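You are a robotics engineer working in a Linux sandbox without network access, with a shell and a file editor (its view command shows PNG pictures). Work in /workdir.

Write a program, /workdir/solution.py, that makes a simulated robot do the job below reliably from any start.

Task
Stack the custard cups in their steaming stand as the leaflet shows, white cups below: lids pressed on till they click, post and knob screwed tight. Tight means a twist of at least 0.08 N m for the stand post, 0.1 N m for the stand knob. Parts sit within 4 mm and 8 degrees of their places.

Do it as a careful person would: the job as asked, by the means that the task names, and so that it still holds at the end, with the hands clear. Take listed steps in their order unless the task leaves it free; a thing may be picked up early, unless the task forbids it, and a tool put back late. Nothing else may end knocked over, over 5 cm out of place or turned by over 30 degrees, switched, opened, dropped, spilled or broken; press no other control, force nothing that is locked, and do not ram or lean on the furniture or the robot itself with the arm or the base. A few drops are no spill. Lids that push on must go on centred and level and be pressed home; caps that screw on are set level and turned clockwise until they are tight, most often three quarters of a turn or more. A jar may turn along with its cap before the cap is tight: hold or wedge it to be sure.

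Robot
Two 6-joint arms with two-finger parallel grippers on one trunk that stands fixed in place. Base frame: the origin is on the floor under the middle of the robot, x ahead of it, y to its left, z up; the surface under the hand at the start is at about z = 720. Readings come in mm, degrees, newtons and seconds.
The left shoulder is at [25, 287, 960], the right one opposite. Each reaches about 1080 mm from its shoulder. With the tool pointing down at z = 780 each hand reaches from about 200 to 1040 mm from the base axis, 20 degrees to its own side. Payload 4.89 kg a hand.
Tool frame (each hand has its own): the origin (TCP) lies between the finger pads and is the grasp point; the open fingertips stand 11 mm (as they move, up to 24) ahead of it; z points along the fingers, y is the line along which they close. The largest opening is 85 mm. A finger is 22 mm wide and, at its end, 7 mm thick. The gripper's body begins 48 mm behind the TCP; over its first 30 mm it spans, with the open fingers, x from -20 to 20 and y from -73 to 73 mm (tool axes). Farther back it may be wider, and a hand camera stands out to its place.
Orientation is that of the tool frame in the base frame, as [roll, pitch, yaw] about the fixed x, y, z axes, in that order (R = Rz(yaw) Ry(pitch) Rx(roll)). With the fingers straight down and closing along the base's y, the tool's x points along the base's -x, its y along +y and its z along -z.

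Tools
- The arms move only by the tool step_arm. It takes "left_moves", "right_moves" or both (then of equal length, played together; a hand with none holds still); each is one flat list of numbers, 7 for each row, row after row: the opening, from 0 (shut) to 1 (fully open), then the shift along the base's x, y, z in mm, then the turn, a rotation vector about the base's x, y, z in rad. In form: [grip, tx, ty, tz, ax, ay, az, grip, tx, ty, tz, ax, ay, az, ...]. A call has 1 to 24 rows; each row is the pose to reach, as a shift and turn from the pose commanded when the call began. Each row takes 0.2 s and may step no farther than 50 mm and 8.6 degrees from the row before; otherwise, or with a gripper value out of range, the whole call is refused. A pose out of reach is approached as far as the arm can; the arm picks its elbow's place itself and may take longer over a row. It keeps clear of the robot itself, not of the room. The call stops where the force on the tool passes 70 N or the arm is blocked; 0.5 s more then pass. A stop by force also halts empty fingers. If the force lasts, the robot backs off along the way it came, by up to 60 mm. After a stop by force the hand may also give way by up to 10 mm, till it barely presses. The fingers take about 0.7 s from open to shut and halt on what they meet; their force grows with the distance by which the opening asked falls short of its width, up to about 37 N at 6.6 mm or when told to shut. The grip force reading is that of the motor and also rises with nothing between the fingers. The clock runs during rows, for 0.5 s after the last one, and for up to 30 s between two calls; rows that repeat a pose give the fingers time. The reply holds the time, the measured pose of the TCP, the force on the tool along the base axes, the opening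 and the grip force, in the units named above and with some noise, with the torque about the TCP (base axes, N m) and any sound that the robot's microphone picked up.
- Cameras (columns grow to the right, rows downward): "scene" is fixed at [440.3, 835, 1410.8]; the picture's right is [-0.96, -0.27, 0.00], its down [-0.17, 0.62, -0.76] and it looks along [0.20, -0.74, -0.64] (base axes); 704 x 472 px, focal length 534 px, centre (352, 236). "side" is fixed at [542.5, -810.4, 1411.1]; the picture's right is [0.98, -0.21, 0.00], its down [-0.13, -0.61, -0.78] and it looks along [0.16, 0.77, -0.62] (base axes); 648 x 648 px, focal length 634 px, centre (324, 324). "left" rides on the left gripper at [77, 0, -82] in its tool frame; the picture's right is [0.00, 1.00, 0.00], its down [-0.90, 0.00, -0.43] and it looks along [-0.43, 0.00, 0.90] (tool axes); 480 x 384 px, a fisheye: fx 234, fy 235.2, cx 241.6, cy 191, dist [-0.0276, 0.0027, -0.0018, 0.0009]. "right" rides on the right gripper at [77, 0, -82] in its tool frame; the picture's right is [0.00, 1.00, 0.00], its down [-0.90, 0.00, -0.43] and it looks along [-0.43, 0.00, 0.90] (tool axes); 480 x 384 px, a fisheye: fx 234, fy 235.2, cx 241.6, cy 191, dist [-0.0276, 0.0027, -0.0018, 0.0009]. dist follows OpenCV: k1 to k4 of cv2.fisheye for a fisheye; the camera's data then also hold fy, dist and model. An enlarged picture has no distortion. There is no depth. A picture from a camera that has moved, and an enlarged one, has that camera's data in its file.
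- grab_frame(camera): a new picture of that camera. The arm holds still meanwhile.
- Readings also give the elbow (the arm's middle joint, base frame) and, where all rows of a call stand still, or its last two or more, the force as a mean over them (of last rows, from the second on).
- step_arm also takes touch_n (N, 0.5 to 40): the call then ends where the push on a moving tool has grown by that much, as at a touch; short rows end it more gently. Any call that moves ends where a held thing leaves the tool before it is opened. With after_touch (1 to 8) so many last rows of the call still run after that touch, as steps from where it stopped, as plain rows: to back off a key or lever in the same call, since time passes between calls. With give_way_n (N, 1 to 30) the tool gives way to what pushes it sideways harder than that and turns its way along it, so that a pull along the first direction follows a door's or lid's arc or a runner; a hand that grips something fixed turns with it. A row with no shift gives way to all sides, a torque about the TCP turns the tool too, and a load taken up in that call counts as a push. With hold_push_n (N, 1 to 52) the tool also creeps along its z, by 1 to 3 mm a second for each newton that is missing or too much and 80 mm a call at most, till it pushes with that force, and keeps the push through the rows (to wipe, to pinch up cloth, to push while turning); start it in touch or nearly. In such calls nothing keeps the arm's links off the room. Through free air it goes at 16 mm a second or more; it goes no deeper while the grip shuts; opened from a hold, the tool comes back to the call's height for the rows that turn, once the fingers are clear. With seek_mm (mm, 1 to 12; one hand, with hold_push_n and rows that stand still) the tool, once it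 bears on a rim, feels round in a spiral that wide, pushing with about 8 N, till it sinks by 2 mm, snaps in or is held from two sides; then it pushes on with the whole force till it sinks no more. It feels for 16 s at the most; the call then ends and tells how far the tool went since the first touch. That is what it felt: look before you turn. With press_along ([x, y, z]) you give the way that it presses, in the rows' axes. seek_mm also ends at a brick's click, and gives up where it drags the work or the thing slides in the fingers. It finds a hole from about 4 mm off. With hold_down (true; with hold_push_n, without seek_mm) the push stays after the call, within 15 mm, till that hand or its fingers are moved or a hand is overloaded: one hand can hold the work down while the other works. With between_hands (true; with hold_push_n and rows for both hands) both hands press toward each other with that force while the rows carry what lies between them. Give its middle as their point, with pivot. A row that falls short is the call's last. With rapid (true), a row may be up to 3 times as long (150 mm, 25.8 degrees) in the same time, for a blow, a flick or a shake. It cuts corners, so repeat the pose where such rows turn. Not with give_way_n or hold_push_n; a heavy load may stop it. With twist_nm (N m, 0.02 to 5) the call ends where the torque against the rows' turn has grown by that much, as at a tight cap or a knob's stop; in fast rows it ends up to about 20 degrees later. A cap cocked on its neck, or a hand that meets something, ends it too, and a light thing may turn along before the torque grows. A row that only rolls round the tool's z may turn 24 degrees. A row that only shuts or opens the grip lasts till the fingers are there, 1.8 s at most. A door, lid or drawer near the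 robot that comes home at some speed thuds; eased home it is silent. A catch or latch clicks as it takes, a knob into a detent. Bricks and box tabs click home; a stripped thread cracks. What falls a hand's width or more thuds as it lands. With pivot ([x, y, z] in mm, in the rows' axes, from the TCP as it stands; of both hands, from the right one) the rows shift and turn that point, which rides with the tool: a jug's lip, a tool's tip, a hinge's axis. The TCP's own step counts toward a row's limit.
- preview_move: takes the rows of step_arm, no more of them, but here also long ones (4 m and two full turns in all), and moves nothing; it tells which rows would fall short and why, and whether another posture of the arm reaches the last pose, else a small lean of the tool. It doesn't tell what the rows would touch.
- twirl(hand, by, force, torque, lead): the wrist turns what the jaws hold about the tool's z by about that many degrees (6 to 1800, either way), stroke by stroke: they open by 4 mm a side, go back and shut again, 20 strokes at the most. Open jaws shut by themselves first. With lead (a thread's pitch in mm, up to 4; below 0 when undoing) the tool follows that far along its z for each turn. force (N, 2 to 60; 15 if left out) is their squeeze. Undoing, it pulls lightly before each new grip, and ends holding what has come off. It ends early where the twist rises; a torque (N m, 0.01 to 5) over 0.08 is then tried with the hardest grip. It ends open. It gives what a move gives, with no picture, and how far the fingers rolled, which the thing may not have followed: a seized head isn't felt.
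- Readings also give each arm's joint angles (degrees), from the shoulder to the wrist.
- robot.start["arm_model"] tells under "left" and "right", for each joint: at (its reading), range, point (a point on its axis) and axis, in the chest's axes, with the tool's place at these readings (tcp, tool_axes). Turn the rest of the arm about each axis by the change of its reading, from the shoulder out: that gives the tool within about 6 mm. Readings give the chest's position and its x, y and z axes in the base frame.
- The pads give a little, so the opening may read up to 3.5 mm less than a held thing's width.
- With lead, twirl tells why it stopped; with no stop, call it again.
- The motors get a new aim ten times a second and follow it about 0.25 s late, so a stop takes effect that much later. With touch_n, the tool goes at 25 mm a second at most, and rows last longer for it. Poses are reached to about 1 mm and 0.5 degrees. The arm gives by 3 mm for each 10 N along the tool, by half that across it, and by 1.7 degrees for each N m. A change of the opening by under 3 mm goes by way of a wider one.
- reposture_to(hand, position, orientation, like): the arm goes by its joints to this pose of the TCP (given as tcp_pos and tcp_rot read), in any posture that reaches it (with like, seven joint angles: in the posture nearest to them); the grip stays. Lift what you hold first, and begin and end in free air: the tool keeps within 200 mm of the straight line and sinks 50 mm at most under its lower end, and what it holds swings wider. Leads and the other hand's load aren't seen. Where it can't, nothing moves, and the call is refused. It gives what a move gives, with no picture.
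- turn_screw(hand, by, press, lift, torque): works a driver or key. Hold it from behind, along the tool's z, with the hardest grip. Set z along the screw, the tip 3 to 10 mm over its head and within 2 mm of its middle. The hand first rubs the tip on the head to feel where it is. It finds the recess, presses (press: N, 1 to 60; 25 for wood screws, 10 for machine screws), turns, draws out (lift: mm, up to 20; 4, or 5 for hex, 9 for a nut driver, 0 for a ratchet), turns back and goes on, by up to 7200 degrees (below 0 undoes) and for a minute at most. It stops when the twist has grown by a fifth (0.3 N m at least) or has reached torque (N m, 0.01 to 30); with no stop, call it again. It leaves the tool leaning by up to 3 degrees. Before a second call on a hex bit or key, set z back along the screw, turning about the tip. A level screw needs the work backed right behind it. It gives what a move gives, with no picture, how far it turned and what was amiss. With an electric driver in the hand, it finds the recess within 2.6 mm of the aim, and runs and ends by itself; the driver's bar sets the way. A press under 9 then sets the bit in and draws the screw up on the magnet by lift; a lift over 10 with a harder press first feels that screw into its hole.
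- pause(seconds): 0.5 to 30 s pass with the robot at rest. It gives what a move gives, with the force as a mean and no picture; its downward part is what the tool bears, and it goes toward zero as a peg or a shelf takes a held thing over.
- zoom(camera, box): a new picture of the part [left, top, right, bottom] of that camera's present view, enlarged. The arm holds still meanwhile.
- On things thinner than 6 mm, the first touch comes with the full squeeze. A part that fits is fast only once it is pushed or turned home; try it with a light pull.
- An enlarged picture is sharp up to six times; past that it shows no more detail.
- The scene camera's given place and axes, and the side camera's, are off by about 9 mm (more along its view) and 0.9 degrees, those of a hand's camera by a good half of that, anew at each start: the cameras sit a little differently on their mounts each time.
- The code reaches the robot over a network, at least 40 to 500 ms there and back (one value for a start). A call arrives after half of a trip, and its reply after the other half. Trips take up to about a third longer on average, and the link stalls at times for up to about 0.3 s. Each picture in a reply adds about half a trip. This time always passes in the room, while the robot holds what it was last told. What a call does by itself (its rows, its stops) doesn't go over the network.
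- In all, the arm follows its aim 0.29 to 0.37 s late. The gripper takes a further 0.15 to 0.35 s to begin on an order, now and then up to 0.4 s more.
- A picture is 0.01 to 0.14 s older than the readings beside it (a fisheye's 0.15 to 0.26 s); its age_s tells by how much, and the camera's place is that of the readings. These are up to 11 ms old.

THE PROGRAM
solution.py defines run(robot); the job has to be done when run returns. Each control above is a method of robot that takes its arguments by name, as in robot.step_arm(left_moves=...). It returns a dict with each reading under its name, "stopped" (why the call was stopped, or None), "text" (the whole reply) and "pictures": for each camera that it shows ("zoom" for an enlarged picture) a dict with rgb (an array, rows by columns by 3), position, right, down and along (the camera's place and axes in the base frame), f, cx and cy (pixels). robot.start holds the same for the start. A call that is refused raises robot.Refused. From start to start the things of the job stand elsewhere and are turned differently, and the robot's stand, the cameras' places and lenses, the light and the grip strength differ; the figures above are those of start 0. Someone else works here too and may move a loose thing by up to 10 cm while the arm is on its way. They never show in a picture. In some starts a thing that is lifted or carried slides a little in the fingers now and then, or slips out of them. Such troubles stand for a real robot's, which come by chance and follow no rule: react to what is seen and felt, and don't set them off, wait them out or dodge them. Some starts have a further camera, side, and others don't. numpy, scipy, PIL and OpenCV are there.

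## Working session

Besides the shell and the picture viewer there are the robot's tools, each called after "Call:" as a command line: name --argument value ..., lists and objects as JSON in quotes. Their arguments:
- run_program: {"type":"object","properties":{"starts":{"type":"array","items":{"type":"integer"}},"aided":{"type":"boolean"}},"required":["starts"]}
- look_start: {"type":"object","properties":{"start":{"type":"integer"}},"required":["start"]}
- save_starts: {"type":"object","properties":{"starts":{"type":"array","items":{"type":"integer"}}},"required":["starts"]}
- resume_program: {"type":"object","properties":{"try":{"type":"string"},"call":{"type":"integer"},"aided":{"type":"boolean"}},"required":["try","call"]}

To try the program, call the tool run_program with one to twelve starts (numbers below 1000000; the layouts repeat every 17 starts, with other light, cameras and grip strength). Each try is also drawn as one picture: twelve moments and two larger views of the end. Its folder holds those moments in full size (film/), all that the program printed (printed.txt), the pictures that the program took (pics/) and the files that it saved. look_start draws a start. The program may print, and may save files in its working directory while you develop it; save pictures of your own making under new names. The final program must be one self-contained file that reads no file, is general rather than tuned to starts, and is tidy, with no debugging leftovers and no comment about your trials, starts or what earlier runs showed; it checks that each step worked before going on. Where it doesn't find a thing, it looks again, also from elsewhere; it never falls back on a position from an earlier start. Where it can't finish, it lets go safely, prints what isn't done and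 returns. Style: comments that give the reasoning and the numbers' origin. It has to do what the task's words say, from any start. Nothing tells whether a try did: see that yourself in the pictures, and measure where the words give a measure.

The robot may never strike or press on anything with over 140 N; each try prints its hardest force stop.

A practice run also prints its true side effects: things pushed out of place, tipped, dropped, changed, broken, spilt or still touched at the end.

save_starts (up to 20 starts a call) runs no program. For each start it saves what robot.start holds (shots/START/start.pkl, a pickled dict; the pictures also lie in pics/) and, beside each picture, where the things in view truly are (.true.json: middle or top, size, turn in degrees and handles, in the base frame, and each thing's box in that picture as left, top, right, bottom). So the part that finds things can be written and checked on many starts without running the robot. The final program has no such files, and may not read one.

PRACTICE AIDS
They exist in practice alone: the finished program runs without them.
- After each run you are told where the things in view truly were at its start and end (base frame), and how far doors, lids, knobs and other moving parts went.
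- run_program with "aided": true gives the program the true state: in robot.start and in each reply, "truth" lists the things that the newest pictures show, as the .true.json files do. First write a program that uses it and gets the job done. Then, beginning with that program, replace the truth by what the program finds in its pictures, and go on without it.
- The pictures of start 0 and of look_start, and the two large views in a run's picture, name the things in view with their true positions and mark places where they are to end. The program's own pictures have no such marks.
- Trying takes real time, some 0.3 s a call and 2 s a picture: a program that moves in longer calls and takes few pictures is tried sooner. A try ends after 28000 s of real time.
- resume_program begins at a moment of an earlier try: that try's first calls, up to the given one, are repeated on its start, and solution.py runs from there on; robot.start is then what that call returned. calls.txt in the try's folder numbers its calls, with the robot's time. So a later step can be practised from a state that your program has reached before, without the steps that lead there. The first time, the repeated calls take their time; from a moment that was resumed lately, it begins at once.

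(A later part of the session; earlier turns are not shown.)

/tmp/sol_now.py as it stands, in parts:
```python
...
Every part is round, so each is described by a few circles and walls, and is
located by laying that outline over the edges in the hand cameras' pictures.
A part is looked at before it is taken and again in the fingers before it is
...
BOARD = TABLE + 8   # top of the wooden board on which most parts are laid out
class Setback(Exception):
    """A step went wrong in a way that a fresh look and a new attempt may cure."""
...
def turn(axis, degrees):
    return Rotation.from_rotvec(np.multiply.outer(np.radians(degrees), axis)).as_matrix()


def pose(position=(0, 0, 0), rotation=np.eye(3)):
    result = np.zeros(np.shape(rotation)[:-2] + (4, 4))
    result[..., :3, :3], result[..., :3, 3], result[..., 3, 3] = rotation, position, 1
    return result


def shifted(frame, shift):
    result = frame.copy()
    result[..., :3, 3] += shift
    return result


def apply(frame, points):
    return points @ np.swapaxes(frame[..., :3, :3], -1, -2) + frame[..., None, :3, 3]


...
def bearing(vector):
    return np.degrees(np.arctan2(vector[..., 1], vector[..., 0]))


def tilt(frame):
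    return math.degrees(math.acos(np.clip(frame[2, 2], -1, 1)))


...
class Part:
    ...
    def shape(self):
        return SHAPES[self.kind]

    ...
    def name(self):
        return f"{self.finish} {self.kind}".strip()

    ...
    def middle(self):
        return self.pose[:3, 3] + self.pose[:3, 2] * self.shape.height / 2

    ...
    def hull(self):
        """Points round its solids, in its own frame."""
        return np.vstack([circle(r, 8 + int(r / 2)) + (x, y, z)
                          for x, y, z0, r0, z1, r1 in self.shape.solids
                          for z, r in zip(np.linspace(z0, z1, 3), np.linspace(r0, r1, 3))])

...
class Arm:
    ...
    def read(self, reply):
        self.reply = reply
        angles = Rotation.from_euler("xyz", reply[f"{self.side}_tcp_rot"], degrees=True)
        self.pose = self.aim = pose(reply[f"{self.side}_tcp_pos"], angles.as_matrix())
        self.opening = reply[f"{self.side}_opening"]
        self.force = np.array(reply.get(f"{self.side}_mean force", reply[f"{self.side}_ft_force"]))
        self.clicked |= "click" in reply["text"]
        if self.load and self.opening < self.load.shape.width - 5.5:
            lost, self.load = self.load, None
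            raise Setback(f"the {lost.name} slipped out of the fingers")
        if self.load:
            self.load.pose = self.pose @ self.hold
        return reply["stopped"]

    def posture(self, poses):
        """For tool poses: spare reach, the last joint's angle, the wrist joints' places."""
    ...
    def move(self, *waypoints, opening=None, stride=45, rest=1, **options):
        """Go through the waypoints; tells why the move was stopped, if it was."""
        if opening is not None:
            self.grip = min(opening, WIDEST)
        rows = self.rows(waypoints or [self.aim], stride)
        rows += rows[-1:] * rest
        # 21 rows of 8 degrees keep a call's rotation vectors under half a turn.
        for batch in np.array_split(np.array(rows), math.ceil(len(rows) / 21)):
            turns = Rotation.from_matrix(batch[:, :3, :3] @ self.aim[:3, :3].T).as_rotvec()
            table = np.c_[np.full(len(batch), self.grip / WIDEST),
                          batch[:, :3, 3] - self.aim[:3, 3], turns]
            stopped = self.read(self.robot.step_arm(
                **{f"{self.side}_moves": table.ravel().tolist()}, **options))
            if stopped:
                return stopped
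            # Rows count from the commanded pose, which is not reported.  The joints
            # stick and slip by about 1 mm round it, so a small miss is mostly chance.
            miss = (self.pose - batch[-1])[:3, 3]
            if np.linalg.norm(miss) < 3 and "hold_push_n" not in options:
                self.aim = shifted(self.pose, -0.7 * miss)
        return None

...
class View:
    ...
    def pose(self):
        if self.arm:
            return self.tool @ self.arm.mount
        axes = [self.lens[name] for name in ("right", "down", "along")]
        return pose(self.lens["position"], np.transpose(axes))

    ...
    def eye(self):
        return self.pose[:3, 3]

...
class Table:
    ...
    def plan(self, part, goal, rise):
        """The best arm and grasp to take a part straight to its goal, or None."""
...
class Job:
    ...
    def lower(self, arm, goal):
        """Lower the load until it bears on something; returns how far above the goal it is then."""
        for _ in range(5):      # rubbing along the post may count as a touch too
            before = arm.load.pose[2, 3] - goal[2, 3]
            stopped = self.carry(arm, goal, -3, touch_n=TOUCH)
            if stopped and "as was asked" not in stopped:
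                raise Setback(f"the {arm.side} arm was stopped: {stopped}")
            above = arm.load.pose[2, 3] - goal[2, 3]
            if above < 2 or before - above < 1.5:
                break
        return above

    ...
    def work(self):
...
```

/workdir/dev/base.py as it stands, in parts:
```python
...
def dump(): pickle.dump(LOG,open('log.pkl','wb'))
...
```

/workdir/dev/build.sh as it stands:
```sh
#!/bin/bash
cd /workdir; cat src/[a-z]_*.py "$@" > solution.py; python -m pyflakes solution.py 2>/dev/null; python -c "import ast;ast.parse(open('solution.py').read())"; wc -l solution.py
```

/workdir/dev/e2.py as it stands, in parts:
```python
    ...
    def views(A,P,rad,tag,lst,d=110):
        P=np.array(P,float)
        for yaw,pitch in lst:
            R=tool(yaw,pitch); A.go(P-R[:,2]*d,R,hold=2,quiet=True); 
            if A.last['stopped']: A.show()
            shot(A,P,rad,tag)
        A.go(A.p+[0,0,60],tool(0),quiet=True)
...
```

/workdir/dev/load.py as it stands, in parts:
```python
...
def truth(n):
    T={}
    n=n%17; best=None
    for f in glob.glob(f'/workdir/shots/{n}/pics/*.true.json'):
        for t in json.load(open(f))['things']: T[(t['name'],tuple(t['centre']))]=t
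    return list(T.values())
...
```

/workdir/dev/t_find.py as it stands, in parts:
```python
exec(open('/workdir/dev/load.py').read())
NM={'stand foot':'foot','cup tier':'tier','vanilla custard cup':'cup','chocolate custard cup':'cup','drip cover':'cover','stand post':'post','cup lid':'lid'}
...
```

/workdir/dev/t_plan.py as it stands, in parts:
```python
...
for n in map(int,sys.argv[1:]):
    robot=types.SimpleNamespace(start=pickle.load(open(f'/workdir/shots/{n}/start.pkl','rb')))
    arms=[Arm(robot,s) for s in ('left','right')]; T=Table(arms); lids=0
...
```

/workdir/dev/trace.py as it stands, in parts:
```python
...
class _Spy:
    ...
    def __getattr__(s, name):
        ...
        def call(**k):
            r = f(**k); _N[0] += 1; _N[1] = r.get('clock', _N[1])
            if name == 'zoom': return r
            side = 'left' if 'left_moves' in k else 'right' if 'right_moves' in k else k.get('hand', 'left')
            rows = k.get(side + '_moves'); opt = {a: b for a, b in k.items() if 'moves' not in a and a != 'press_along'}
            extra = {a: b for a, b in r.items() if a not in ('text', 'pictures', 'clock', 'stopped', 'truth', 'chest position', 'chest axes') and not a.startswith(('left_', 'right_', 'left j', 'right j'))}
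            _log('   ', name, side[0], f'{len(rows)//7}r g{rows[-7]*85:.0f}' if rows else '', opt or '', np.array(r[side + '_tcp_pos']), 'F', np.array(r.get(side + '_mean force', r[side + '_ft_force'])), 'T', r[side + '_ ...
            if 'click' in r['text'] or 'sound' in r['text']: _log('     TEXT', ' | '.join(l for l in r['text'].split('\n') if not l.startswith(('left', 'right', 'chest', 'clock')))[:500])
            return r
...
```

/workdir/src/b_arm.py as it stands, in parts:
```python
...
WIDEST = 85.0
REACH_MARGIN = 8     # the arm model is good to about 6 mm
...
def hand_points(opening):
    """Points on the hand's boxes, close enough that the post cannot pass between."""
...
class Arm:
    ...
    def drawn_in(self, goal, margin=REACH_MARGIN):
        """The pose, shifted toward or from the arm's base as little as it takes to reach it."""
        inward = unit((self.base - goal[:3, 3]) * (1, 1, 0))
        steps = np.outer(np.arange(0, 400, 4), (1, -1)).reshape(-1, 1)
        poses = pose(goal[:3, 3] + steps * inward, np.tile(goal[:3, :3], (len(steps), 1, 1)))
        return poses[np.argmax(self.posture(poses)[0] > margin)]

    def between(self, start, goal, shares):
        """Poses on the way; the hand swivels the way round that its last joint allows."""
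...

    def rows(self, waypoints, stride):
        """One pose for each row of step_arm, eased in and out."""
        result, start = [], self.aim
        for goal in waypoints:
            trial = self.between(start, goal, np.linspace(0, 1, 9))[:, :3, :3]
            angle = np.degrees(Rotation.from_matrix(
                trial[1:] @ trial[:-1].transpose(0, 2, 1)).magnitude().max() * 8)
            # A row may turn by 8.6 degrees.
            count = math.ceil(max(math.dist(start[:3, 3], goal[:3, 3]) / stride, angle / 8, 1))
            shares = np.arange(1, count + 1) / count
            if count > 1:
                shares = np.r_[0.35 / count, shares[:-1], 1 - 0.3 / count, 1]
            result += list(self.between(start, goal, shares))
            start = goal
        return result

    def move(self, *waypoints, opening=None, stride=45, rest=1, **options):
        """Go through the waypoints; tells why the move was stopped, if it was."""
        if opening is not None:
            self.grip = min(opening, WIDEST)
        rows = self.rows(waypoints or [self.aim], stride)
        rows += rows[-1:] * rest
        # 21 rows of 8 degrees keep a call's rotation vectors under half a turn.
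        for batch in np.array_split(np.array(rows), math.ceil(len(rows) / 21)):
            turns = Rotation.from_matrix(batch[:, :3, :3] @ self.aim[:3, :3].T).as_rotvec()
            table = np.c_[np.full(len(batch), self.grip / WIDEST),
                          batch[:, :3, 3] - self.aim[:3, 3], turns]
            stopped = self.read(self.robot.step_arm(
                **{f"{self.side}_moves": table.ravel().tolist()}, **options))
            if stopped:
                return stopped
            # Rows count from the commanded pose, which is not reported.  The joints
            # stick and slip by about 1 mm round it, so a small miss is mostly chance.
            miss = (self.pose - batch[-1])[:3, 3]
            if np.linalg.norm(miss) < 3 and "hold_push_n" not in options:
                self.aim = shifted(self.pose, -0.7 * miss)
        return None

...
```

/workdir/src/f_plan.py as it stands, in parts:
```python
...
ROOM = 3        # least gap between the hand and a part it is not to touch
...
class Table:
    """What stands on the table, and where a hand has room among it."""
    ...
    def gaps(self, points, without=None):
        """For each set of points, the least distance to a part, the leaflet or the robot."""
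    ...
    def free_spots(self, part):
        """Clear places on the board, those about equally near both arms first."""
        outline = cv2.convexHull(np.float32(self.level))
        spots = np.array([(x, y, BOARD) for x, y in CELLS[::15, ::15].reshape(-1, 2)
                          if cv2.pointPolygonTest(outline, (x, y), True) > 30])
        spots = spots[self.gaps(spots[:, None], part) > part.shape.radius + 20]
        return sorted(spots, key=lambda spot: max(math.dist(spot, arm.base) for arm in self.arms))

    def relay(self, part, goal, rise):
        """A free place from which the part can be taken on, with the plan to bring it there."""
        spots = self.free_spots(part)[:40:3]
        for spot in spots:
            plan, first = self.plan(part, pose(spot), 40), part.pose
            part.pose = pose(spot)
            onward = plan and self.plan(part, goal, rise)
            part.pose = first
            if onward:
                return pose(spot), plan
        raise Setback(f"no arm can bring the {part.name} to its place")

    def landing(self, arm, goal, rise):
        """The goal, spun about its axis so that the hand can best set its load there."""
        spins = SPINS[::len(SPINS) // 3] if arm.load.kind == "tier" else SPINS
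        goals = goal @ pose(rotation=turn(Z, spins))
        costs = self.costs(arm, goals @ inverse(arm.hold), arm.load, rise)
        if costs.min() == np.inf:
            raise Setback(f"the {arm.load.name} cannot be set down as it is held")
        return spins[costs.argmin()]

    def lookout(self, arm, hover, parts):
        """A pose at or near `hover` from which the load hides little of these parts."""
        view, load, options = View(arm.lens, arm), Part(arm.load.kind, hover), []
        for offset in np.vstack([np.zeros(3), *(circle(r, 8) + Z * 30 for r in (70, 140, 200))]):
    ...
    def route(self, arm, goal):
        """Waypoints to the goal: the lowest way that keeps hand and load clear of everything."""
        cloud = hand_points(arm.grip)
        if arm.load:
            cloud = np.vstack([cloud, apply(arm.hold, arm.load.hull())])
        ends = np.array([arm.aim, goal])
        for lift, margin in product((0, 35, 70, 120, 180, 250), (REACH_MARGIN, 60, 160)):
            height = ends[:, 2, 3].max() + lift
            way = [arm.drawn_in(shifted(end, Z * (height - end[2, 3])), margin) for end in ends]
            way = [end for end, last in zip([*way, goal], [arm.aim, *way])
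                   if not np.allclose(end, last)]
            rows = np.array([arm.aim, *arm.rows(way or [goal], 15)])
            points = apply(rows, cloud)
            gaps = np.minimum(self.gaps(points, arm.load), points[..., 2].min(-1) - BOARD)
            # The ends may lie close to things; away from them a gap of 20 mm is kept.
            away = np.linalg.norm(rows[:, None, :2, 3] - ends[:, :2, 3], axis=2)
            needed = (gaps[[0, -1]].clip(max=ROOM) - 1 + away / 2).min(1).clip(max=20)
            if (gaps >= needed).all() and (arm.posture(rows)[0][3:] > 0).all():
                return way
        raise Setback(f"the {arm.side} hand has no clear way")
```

```bash
cd /workdir && cat > dev/mk_layouts.py <<'EOF'
exec(open('/workdir/dev/load.py').read())
L={}
for f in glob.glob('/tmp/f_*.pkl'):
    L[int(f.split('start')[1][:-4])%17]=pickle.load(open(f,'rb'))
for f in sorted(glob.glob('/workdir/runs/*/state_*.pkl')):
    d=pickle.load(open(f,'rb')); n=int(f.split('start')[1].split('/')[0])%17
    if len(d['stack'])==1 and len(d['loose'])==17 and n not in L: L[n]=d['stack']+d['loose']
NM={'stand foot':'foot','cup tier':'tier','vanilla custard cup':'cup','chocolate custard cup':'cup','drip cover':'cover','stand post':'post','cup lid':'lid'}
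for n in L:
    P=[Part(*p[:3]) for p in L[n]]; T=truth(n); low=min(t['centre'][1] for t in T if t['name']=='stand post')-45
    for p in P:
        t=[t for t in T if NM[t['name']]==p.kind and math.dist(t['centre'],p.middle)<25]; h=p.shape.height
        R=turn(Z,bearing(p.pose[:3,0]))
        if t:
            t=t[0]
            if t['tilt']>3: R=turn(X,t['tilt'])
            c=np.array(t['centre'])
        else: c=np.r_[p.middle[:2],(728 if p.middle[1]>low else 720)+h/2]
        if p.kind=='knob' and n in (0,3,10,12,14): R=turn(Z,-90 if n in(3,10,12) else 0)@turn(Y,90); c[2]+=17-h/2
        p.pose=pose(c-R[:,2]*h/2,R)
    L[n]=[(p.kind,p.pose,p.finish) for p in P]
print({n:len(L[n]) for n in sorted(L)}); pickle.dump(L,open('/workdir/dev/layouts.pkl','wb'))
EOF
python dev/mk_layouts.py
cat > dev/mock.py <<'EOF'
# kinematic mock: tests flow and planning, not vision or physics
exec(open('/workdir/dev/load.py').read())
import traceback
LAY=pickle.load(open('/workdir/dev/layouts.pkl','rb'))
class Refused(Exception): pass
class Mock:
    Refused=Refused
    def __init__(s,n):
        s.start=pickle.load(open(f'/workdir/shots/{n}/start.pkl','rb')); s.state={k:v for k,v in s.start.items()}; s.t=0; s.calls=0; s.pics=0; s.notes=[]
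    def reply(s,stopped=None,text=''): s.calls+=1; return dict(s.state,stopped=stopped,text=text)
    def step_arm(s,**k):
        side='left' if 'left_moves' in k else 'right'; arm=[a for a in s.job.arms if a.side==side][0]
        rows=np.array(k[side+'_moves']).reshape(-1,7); assert len(rows)<=24 and 0<=rows[:,0].min() and rows[:,0].max()<=1
        P0=arm.pose; last=P0
        for r in rows:
            P=pose(P0[:3,3]+r[1:4],Rotation.from_rotvec(r[4:]).as_matrix()@P0[:3,:3]); d=math.dist(P[:3,3],last[:3,3])
            assert d<=50 and np.degrees(Rotation.from_matrix(P[:3,:3]@last[:3,:3].T).magnitude())<8.6
            sp,roll,_=arm.posture(P)
            if (sp<0 or abs(roll)>174) and s.calls>2: s.notes.append(f'reach{len(s.job.stack)}:{sp:.0f},{roll:.0f}')
            s.t+=max(.2,d/25 if 'touch_n' in k else 0); last=P
        s.t+=0.8; stopped=None; o=rows[-1,0]*85
        if 'touch_n' in k and arm.load: last=shifted(last,Z*3); stopped='as was asked'
        for p in s.job.table.parts:
            if math.dist((p.pose@(0,0,p.shape.grip,1))[:3],last[:3,3])<25 and abs(o-p.shape.width+8)<3 or p is arm.load and o<p.shape.width: o=p.shape.width
        s.state.update({side+'_tcp_pos':last[:3,3],side+'_tcp_rot':Rotation.from_matrix(last[:3,:3]).as_euler('xyz',degrees=True),side+'_opening':o})
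        return s.reply(stopped,'click' if k.get('hold_push_n',0)>15 else '')
    def zoom(s,camera,box): s.pics+=1; return dict(s.reply(),pictures={'zoom':s.start['pictures'][camera]})
    def twirl(s,**k): s.t+=85; return s.reply('the twist rose')
def fit(*a,**k): return 0.4
def locate(*a,**k): return 0.4
def hand_eye(*a): return 0.2
def ground_part(*a): pass
def find_parts(views,known):
    if views[0].arm is None: return [Part(*p) for p in LAY[N]]
    return [p for p in WORLD if p not in known]
_ci=Job.close_in
def ci(self,part,plan): LOG.append(f"{part.name[:1]}{part.kind[:2]}:{plan.arm.side[0]}{plan.lean}/{plan.cost:.0f}"); return _ci(self,part,plan)
Job.close_in=ci
for N in (map(int,sys.argv[1:]) if sys.argv[1:] else sorted(LAY)):
    if N not in LAY: continue
    WORLD=[Part(*p) for p in LAY[N]]; LOG=[]; r=Mock(N); r.job=Job(r); t0=time.time()
    try: r.job.work()
    except Exception: traceback.print_exc()
    print(N,'stack',len(r.job.stack),'t',round(r.t),'calls',r.calls,'pics',r.pics,'cpu',round(time.time()-t0),' '.join(LOG),sorted(set(r.notes))[:6],flush=True)
EOF
(python dev/mock.py 0 1 2 3 4 5 6 > /tmp/o0 2>&1 &) ; python dev/mock.py 7 9 10 12 13 14 16; sleep 10; cat /tmp/o0
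```

```text
{0: 18, 1: 18, 2: 18, 3: 18, 4: 18, 5: 18, 6: 18, 7: 18, 9: 18, 10: 18, 12: 18, 13: 18, 14: 18, 16: 18}
7 stack 1 t 85 calls 43 pics 18 cpu 1 pfo:l10/2 []
9 stack 1 t 87 calls 44 pics 18 cpu 1 pfo:l0/1 []
10 stack 1 t 88 calls 44 pics 18 cpu 1 pfo:l0/1 []
12 stack 18 t 766 calls 352 pics 107 cpu 25 ppo:r40/7 tti:l35/7 wcu:l-5/2 wcu:l-5/3 wcu:l10/2 yli:l0/0 yli:l0/1 yli:l0/2 tti:l15/3 bcu:l0/0 bcu:l5/1 bcu:l10/3 tli:l0/0 tli:l5/1 tli:r20/5 cco:l0/2 kkn:r45/9 []
13 stack 18 t 804 calls 370 pics 107 cpu 32 ppo:r10/2 tti:l35/7 wcu:l-5/2 wcu:r10/3 wcu:r10/2 yli:l0/0 yli:r0/2 yli:r0/1 tti:r15/3 bcu:l0/0 bcu:r5/2 bcu:r0/0 tli:l0/0 tli:l5/1 tli:r0/0 cco:l0/2 kkn:r10/2 []
setback at 17: no arm can bring the knob to its place
setback at 17: no arm can bring the knob to its place
setback at 17: no arm can bring the knob to its place
14 stack 17 t 700 calls 359 pics 108 cpu 34 ppo:r10/2 tti:l35/7 wcu:l-5/1 wcu:l-5/3 wcu:r10/2 yli:l0/0 yli:l0/0 yli:r0/1 tti:l15/3 bcu:l0/0 bcu:l0/0 bcu:r0/1 tli:l0/0 tli:r10/3 tli:r0/1 cco:l0/2 []
16 stack 18 t 769 calls 355 pics 107 cpu 37 ppo:r20/3 tti:l35/7 wcu:l-5/1 wcu:l-5/1 wcu:r10/2 yli:l0/0 yli:l0/0 yli:l0/1 tti:l0/0 bcu:l0/0 bcu:l0/0 bcu:r5/2 tli:l0/0 tli:l0/0 tli:r10/2 cco:l0/2 kkn:l0/0 []
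setback at 17: no arm can bring the knob to its place
setback at 17: no arm can bring the knob to its place
setback at 17: no arm can bring the knob to its place
0 stack 17 t 691 calls 356 pics 108 cpu 31 ppo:r10/2 tti:l35/7 wcu:l-5/2 wcu:r10/3 wcu:r10/2 yli:l0/0 yli:l0/1 yli:r0/1 tti:r15/3 bcu:l0/0 bcu:r5/2 bcu:r0/0 tli:l0/0 tli:l5/1 tli:r0/0 cco:l0/2 []
1 stack 18 t 771 calls 355 pics 107 cpu 35 ppo:r20/3 tti:r35/7 wcu:l-5/1 wcu:l-5/2 wcu:l10/2 yli:l0/0 yli:l0/1 yli:l0/1 tti:l0/0 bcu:l0/0 bcu:l0/0 bcu:l0/0 tli:l0/0 tli:l0/0 tli:r10/2 cco:l0/2 kkn:r20/3 []
Traceback (most recent call last):
  File "/workdir/dev/mock.py", line 42, in <module>
    try: r.job.work()
         ~~~~~~~~~~^^
  File "/tmp/sol_now.py", line 1375, in work
    self.proceed()
    ~~~~~~~~~~~~^^
  File "/tmp/sol_now.py", line 1358, in proceed
    self.draw_foot_near()
    ~~~~~~~~~~~~~~~~~~~^^
  File "/tmp/sol_now.py", line 1243, in draw_foot_near
    self.grip(plan.arm, foot)
    ~~~~~~~~~^^^^^^^^^^^^^^^^
  File "/tmp/sol_now.py", line 1128, in grip
    arm.go(opening=part.shape.width - 8, rest=3)
    ~~~~~~^^^^^^^^^^^^^^^^^^^^^^^^^^^^^^^^^^^^^^
  File "/tmp/sol_now.py", line 363, in go
    stopped = self.move(*waypoints, **options)
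  File "/tmp/sol_now.py", line 350, in move
    stopped = self.read(self.robot.step_arm(
                        ~~~~~~~~~~~~~~~~~~~^
  File "/workdir/dev/mock.py", line 13, in step_arm
    rows=np.array(k[side+'_moves']).reshape(-1,7); assert len(rows)<=24 and 0<=rows[:,0].min() and rows[:,0].max()<=1
                                                          ^^^^^^^^^^^^^^^^^^^^^^^^^^^^^^^^^^^^^^^^^^^^^^^^^^^^^^^^^^^
AssertionError
2 stack 1 t 83 calls 43 pics 18 cpu 1 pfo:l0/2 []
setback at 4: the left hand has no clear way
setback at 4: the left hand has no clear way
setback at 4: the left hand has no clear way
3 stack 4 t 363 calls 155 pics 50 cpu 14 ppo:r20/4 tti:l35/7 wcu:l-5/3 wcu:l0/6 wcu:l0/6 wcu:l0/6 []
Traceback (most recent call last):
  File "/workdir/dev/mock.py", line 42, in <module>
    try: r.job.work()
         ~~~~~~~~~~^^
  File "/tmp/sol_now.py", line 1375, in work
    self.proceed()
    ~~~~~~~~~~~~^^
  File "/tmp/sol_now.py", line 1358, in proceed
    self.draw_foot_near()
    ~~~~~~~~~~~~~~~~~~~^^
  File "/tmp/sol_now.py", line 1243, in draw_foot_near
    self.grip(plan.arm, foot)
    ~~~~~~~~~^^^^^^^^^^^^^^^^
  File "/tmp/sol_now.py", line 1128, in grip
    arm.go(opening=part.shape.width - 8, rest=3)
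    ~~~~~~^^^^^^^^^^^^^^^^^^^^^^^^^^^^^^^^^^^^^^
  File "/tmp/sol_now.py", line 363, in go
    stopped = self.move(*waypoints, **options)
  File "/tmp/sol_now.py", line 350, in move
    stopped = self.read(self.robot.step_arm(
                        ~~~~~~~~~~~~~~~~~~~^
  File "/workdir/dev/mock.py", line 13, in step_arm
    rows=np.array(k[side+'_moves']).reshape(-1,7); assert len(rows)<=24 and 0<=rows[:,0].min() and rows[:,0].max()<=1
                                                          ^^^^^^^^^^^^^^^^^^^^^^^^^^^^^^^^^^^^^^^^^^^^^^^^^^^^^^^^^^^
AssertionError
4 stack 1 t 88 calls 44 pics 18 cpu 1 pfo:l10/2 []
5 stack 18 t 742 calls 347 pics 107 cpu 30 ppo:r30/5 tti:l35/7 wcu:l-5/3 wcu:l-5/4 wcu:l10/2 yli:l0/1 yli:l0/2 yli:l0/1 tti:l15/4 bcu:l0/1 bcu:r30/7 bcu:r20/3 tli:l0/1 tli:l5/2 tli:l0/0 cco:l0/2 kkn:l10/3 []Traceback (most recent call last):
  File "/workdir/dev/mock.py", line 42, in <module>
    try: r.job.work()
         ~~~~~~~~~~^^
  File "/tmp/sol_now.py", line 1375, in work
    self.proceed()
    ~~~~~~~~~~~~^^
  File "/tmp/sol_now.py", line 1358, in proceed
    self.draw_foot_near()
    ~~~~~~~~~~~~~~~~~~~^^
  File "/tmp/sol_now.py", line 1243, in draw_foot_near
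    self.grip(plan.arm, foot)
    ~~~~~~~~~^^^^^^^^^^^^^^^^
  File "/tmp/sol_now.py", line 1128, in grip
    arm.go(opening=part.shape.width - 8, rest=3)
    ~~~~~~^^^^^^^^^^^^^^^^^^^^^^^^^^^^^^^^^^^^^^
  File "/tmp/sol_now.py", line 363, in go
    stopped = self.move(*waypoints, **options)
  File "/tmp/sol_now.py", line 350, in move
    stopped = self.read(self.robot.step_arm(
                        ~~~~~~~~~~~~~~~~~~~^
        **{f"{self.side}_moves": table.ravel().tolist()}, **options))
        ^^^^^^^^^^^^^^^^^^^^^^^^^^^^^^^^^^^^^^^^^^^^^^^^^^^^^^^^^^^^
  File "/workdir/dev/mock.py", line 13, in step_arm
    rows=np.array(k[side+'_moves']).reshape(-1,7); assert len(rows)<=24 and 0<=rows[:,0].min() and rows[:,0].max()<=1
                                                          ^^^^^^^^^^^^^^^^^^^^^^^^^^^^^^^^^^^^^^^^^^^^^^^^^^^^^^^^^^^
AssertionError
Traceback (most recent call last):
  File "/workdir/dev/mock.py", line 42, in <module>
    try: r.job.work()
         ~~~~~~~~~~^^
  File "/tmp/sol_now.py", line 1375, in work
    self.proceed()
    ~~~~~~~~~~~~^^
  File "/tmp/sol_now.py", line 1358, in proceed
    self.draw_foot_near()
    ~~~~~~~~~~~~~~~~~~~^^
  File "/tmp/sol_now.py", line 1243, in draw_foot_near
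    self.grip(plan.arm, foot)
    ~~~~~~~~~^^^^^^^^^^^^^^^^
  File "/tmp/sol_now.py", line 1128, in grip
    arm.go(opening=part.shape.width - 8, rest=3)
    ~~~~~~^^^^^^^^^^^^^^^^^^^^^^^^^^^^^^^^^^^^^^
  File "/tmp/sol_now.py", line 363, in go
    stopped = self.move(*waypoints, **options)
  File "/tmp/sol_now.py", line 350, in move
    stopped = self.read(self.robot.step_arm(
                        ~~~~~~~~~~~~~~~~~~~^
  File "/workdir/dev/mock.py", line 13, in step_arm
    rows=np.array(k[side+'_moves']).reshape(-1,7); assert len(rows)<=24 and 0<=rows[:,0].min() and rows[:,0].max()<=1
                                                          ^^^^^^^^^^^^^^^^^^^^^^^^^^^^^^^^^^^^^^^^^^^^^^^^^^^^^^^^^^^
AssertionError
Traceback (most recent call last):
  File "/workdir/dev/mock.py", line 42, in <module>
    try: r.job.work()
         ~~~~~~~~~~^^
  File "/tmp/sol_now.py", line 1375, in work
    self.proceed()
    ~~~~~~~~~~~~^^
  File "/tmp/sol_now.py", line 1358, in proceed
    self.draw_foot_near()
    ~~~~~~~~~~~~~~~~~~~^^
  File "/tmp/sol_now.py", line 1243, in draw_foot_near
    self.grip(plan.arm, foot)
    ~~~~~~~~~^^^^^^^^^^^^^^^^
  File "/tmp/sol_now.py", line 1128, in grip
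    arm.go(opening=part.shape.width - 8, rest=3)
    ~~~~~~^^^^^^^^^^^^^^^^^^^^^^^^^^^^^^^^^^^^^^
  File "/tmp/sol_now.py", line 363, in go
    stopped = self.move(*waypoints, **options)
  File "/tmp/sol_now.py", line 350, in move
    stopped = self.read(self.robot.step_arm(
                        ~~~~~~~~~~~~~~~~~~~^
  File "/workdir/dev/mock.py", line 13, in step_arm
    rows=np.array(k[side+'_moves']).reshape(-1,7); assert len(rows)<=24 and 0<=rows[:,0].min() and rows[:,0].max()<=1
                                                          ^^^^^^^^^^^^^^^^^^^^^^^^^^^^^^^^^^^^^^^^^^^^^^^^^^^^^^^^^^^
AssertionError
```

```bash
cd /workdir && python - <<'EOF'
p='src/b_arm.py'; s=open(p).read()
s=s.replace("self.grip = min(opening, WIDEST)\n        rows","self.grip = np.clip(opening, 0, WIDEST)\n        rows")
open(p,'w').write(s)
p='src/f_plan.py'; s=open(p).read()
old=s[s.index('    def relay(self'):s.index('    def landing(self')]
new='''    def relay(self, part, goal, rise):
        """A free place from which the part can be taken on, with the plan to bring it there.

        A part that lies on its side is stood up or, failing that, laid facing another way.
        """
        first, turns = part.pose, [np.eye(3)]
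        if tilt(first) > 45:
            turns += list(turn(Z, np.arange(0, 360, 60)) @ first[:3, :3])
        for spot in self.free_spots(part)[:40:3]:
            options = []
            for rotation in turns:
                stop = Part(part.kind, pose(spot, rotation))
                stop = shifted(stop.pose, Z * (BOARD - stop.bottom))
                plan = self.plan(part, stop, 40)
                part.pose = stop
                onward = plan and self.plan(part, goal, rise)
                part.pose = first
                if onward:
                    options.append((plan.cost + onward.cost, stop, plan))
            if options:
                return min(options, key=lambda option: option[0])[1:]
        raise Setback(f"no arm can bring the {part.name} to its place")

'''
s=s.replace(old,new)
open(p,'w').write(s)
EOF
sed -i 's/except Exception: traceback.print_exc()/except Exception: print(traceback.format_exc()[-400:])/' dev/mock.py
cat > /tmp/t.py <<'EOF'
import sys; sys.argv=['x','99']
exec(open('/workdir/dev/mock.py').read())
N=3; WORLD=[Part(*p) for p in LAY[N]]; LOG=[]; r=Mock(N); r.job=Job(r)
_r=Table.route
def route(self,arm,goal):
    try: return _r(self,arm,goal)
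    except Setback:
        print(arm.aim,goal,arm.posture(np.array([arm.aim,goal]))[:2],[(p.name,p.pose[:3,3]) for p in self.stack])
        cloud=np.vstack([hand_points(arm.grip), apply(arm.hold, arm.load.hull())]); ends=np.array([arm.aim,goal])
        for lift in (70,120):
            height = ends[:, 2, 3].max() + lift
            way = [arm.drawn_in(shifted(end, Z * (height - end[2, 3])), 8) for end in ends]+[goal]; rows=np.array(arm.rows(way,15))
            print([w[:3,3] for w in way]); print(self.gaps(apply(rows,cloud),arm.load).round()); print(arm.posture(rows)[0].round())
        sys.exit()
Table.route=route
r.job.work()
EOF
python /tmp/t.py
```

```text
[[ -0.94   0.34   0.   738.  ]
 [  0.34   0.94   0.    85.  ]
 [  0.     0.    -1.   802.89]
 [  0.     0.     0.     1.  ]] [[ -0.89   0.45   0.   892.05]
 [  0.45   0.89   0.    60.81]
 [  0.     0.    -1.   846.49]
 [  0.     0.     0.     1.  ]] (array([167.25,  10.48]), array([ -3.99, -12.14])) [('pierced foot', array([875., 108., 728.])), ('post', array([875. , 108. , 744.1])), ('tier', array([875. , 108. , 744.1])), ('white cup', array([906.88, 150.34, 748.1 ]))]
[array([738.  ,  85.  , 916.49]), array([881.04,  65.56, 916.49]), array([892.05,  60.81, 846.49])]
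[28. 31. 39. 44. 52. 60. 74. 88. 94. 94. 89. 79. 67. 57. 46. 34. 24. 14. 12.  8.  9. 12. 11.  9. 10. 12.  9. 11. 10.]
[167. 165. 163. 160. 157. 154. 151. 147. 144. 143. 138. 130. 116. 103.  89.  76.  63.  49.  35.  22.  12.   8.   9.   9.  10.  10.  11.  11.  10.]
[array([738.  ,  85.  , 966.49]), array([866.35,  71.9 , 966.49]), array([892.05,  60.81, 846.49])]
[ 28.  31.  39.  47.  52.  63.  78.  93.  94.  97.  97. 102. 102.  97.  91.  79.  67.  54.  47.  35.  35.  35.  35.  35.  30.  22.  13.  10.   9.   6.   8.  10.   9.  11.  10.]
[167. 165. 163. 160. 157. 153. 150. 146. 141. 137. 132. 128. 127. 122. 114. 101.  88.  75.  62.  49.  36.  23.  14.  10.  10.  11.  12.  12.  13.  13.  12.  12.  11.  11.  10.]
```

```bash
cd /workdir && python - <<'EOF'
p='src/f_plan.py'; s=open(p).read()
old=s[s.index('        ends = np.array([arm.aim, goal])'):s.index('''        raise Setback(f"the {arm.side} hand has no clear way")''')]
new='''
        def gap(start, end):
            rows = np.array([start, *arm.rows(start, end, 15)])
            if arm.posture(rows)[0][2:].min(initial=1) < 0:
                return -math.inf
            points = apply(rows, cloud)
            return min(self.gaps(points, arm.load).min(), points[..., 2].min() - BOARD)

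        for lift, margin in product((0, 35, 70, 120, 180, 250), (REACH_MARGIN, 60, 160)):
            height = max(arm.aim[2, 3], goal[2, 3]) + lift
            up, over = (arm.drawn_in(shifted(end, Z * (height - end[2, 3])), margin)
                        for end in (arm.aim, goal))
            # The ends may lie close to things; the way across keeps 18 mm from them.
            if gap(up, over) > 18 and all(gap(end, top) > min(gap(end, end), 2 * ROOM) - 2
                                          for end, top in ((arm.aim, up), (goal, over))):
                return [end for end, last in ((up, arm.aim), (over, up), (goal, over))
                        if not np.allclose(end, last)]
'''
s=s.replace(old,new)
open(p,'w').write(s)
p='src/b_arm.py'; s=open(p).read()
old=s[s.index('    def rows(self'):s.index('    def move(self')]
new='''    def rows(self, start, goal, stride):
        """One pose for each row of step_arm, eased in and out."""
        trial = self.between(start, goal, np.linspace(0, 1, 9))[:, :3, :3]
        turns = Rotation.from_matrix(trial[1:] @ trial[:-1].transpose(0, 2, 1))
        angle = 8 * math.degrees(turns.magnitude().max())
        # A row may turn by 8.6 degrees.
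        count = math.ceil(max(math.dist(start[:3, 3], goal[:3, 3]) / stride, angle / 8, 1))
        shares = np.arange(1, count + 1) / count
        if count > 1:
            shares = np.r_[0.35 / count, shares[:-1], 1 - 0.3 / count, 1]
        return list(self.between(start, goal, shares))

'''
s=s.replace(old,new)
s=s.replace('''        rows = self.rows(waypoints or [self.aim], stride)
''','''        way = [self.aim, *(waypoints or [self.aim])]
        rows = [row for start, goal in zip(way, way[1:]) for row in self.rows(start, goal, stride)]
''')
open(p,'w').write(s)
EOF
(python dev/mock.py 0 2 3 4 6 > /tmp/o0 2>&1 &) ; python dev/mock.py 7 9 10 14 5; sleep 15; cat /tmp/o0
```

```text
7 stack 18 t 790 calls 365 pics 109 cpu 29 pfo:l10/2 ppo:r40/8 tti:l35/7 wcu:l-5/4 wcu:l5/9 wcu:l10/2 yli:l0/3 yli:l5/5 yli:l0/1 tti:l35/6 bcu:l5/2 bcu:r40/14 bcu:r30/5 tli:l10/2 tli:l10/3 tli:l15/3 cco:l0/4 kkn:r45/8 []
9 stack 18 t 776 calls 362 pics 109 cpu 24 pfo:l0/1 ppo:r50/9 tti:l35/7 wcu:l-5/2 wcu:l-5/5 wcu:l10/2 yli:l0/1 yli:l0/2 yli:l0/1 tti:l30/5 bcu:l5/1 bcu:l5/1 bcu:r40/7 tli:l0/1 tli:l5/2 tli:l0/0 cco:l0/2 kkn:l20/3 []
10 stack 18 t 839 calls 384 pics 112 cpu 25 pfo:l0/1 ppo:r50/8 tti:l35/7 wcu:l-5/3 wcu:l-5/5 wcu:l10/2 yli:l0/1 yli:l0/2 yli:l0/2 tti:l30/5 bcu:l5/1 bcu:l5/2 bcu:r30/6 tli:l5/1 tli:l5/2 tli:r0/0 tli:l0/0 cco:l0/2 kkn:r45/9 []
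14 stack 18 t 830 calls 380 pics 110 cpu 35 ppo:r10/2 tti:l35/7 wcu:l-5/1 wcu:l-5/3 wcu:r10/2 yli:l0/0 yli:l0/0 yli:r0/1 tti:l15/3 bcu:l0/0 bcu:l0/0 bcu:r0/1 tli:l0/0 tli:r10/3 tli:r0/1 cco:l0/2 kkn:r115/10 kkn:r30/6 []
5 stack 18 t 747 calls 348 pics 107 cpu 27 ppo:r30/5 tti:l35/7 wcu:l-5/3 wcu:l-5/4 wcu:l10/2 yli:l0/1 yli:l0/2 yli:l0/1 tti:l15/4 bcu:l0/1 bcu:r30/7 bcu:r20/3 tli:l0/1 tli:l5/2 tli:l0/0 cco:l0/2 kkn:l10/3 []
0 stack 18 t 820 calls 378 pics 110 cpu 38 ppo:r10/2 tti:l35/7 wcu:l-5/2 wcu:r10/3 wcu:r10/2 yli:l0/0 yli:l0/1 yli:r0/1 tti:r15/3 bcu:l0/0 bcu:r5/2 bcu:r0/0 tli:l0/0 tli:l5/1 tli:r0/0 cco:l0/2 kkn:r115/10 kkn:r30/6 []
2 stack 18 t 834 calls 381 pics 109 cpu 27 pfo:l0/2 ppo:r10/3 tti:l35/7 wcu:l-5/3 wcu:r10/3 wcu:l10/2 yli:l0/0 yli:l0/3 yli:r5/2 tti:r15/3 bcu:l0/1 bcu:l5/1 bcu:r40/7 tli:l0/1 tli:l10/3 tli:r5/1 cco:l0/2 kkn:r20/3 []
3 stack 18 t 778 calls 357 pics 107 cpu 25 ppo:r20/4 tti:l35/7 wcu:l-5/3 wcu:l0/6 wcu:l10/2 yli:l0/1 yli:l0/4 yli:l0/1 tti:l15/4 bcu:l5/1 bcu:r30/6 bcu:r10/3 tli:l5/1 tli:l10/2 tli:r15/3 cco:l0/2 kkn:r30/6 []
4 stack 18 t 791 calls 366 pics 109 cpu 28 pfo:l10/2 ppo:r30/5 tti:l35/7 wcu:l-5/3 wcu:l0/6 wcu:l10/2 yli:l0/1 yli:l5/4 yli:l0/1 tti:l30/5 bcu:l5/2 bcu:l10/3 bcu:r30/5 tli:l5/1 tli:l10/2 tli:r20/5 cco:l0/2 kkn:l10/2 []
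```

```bash
cd /workdir && dev/build.sh dev/trace.py
```

```text
1466 solution.py
```

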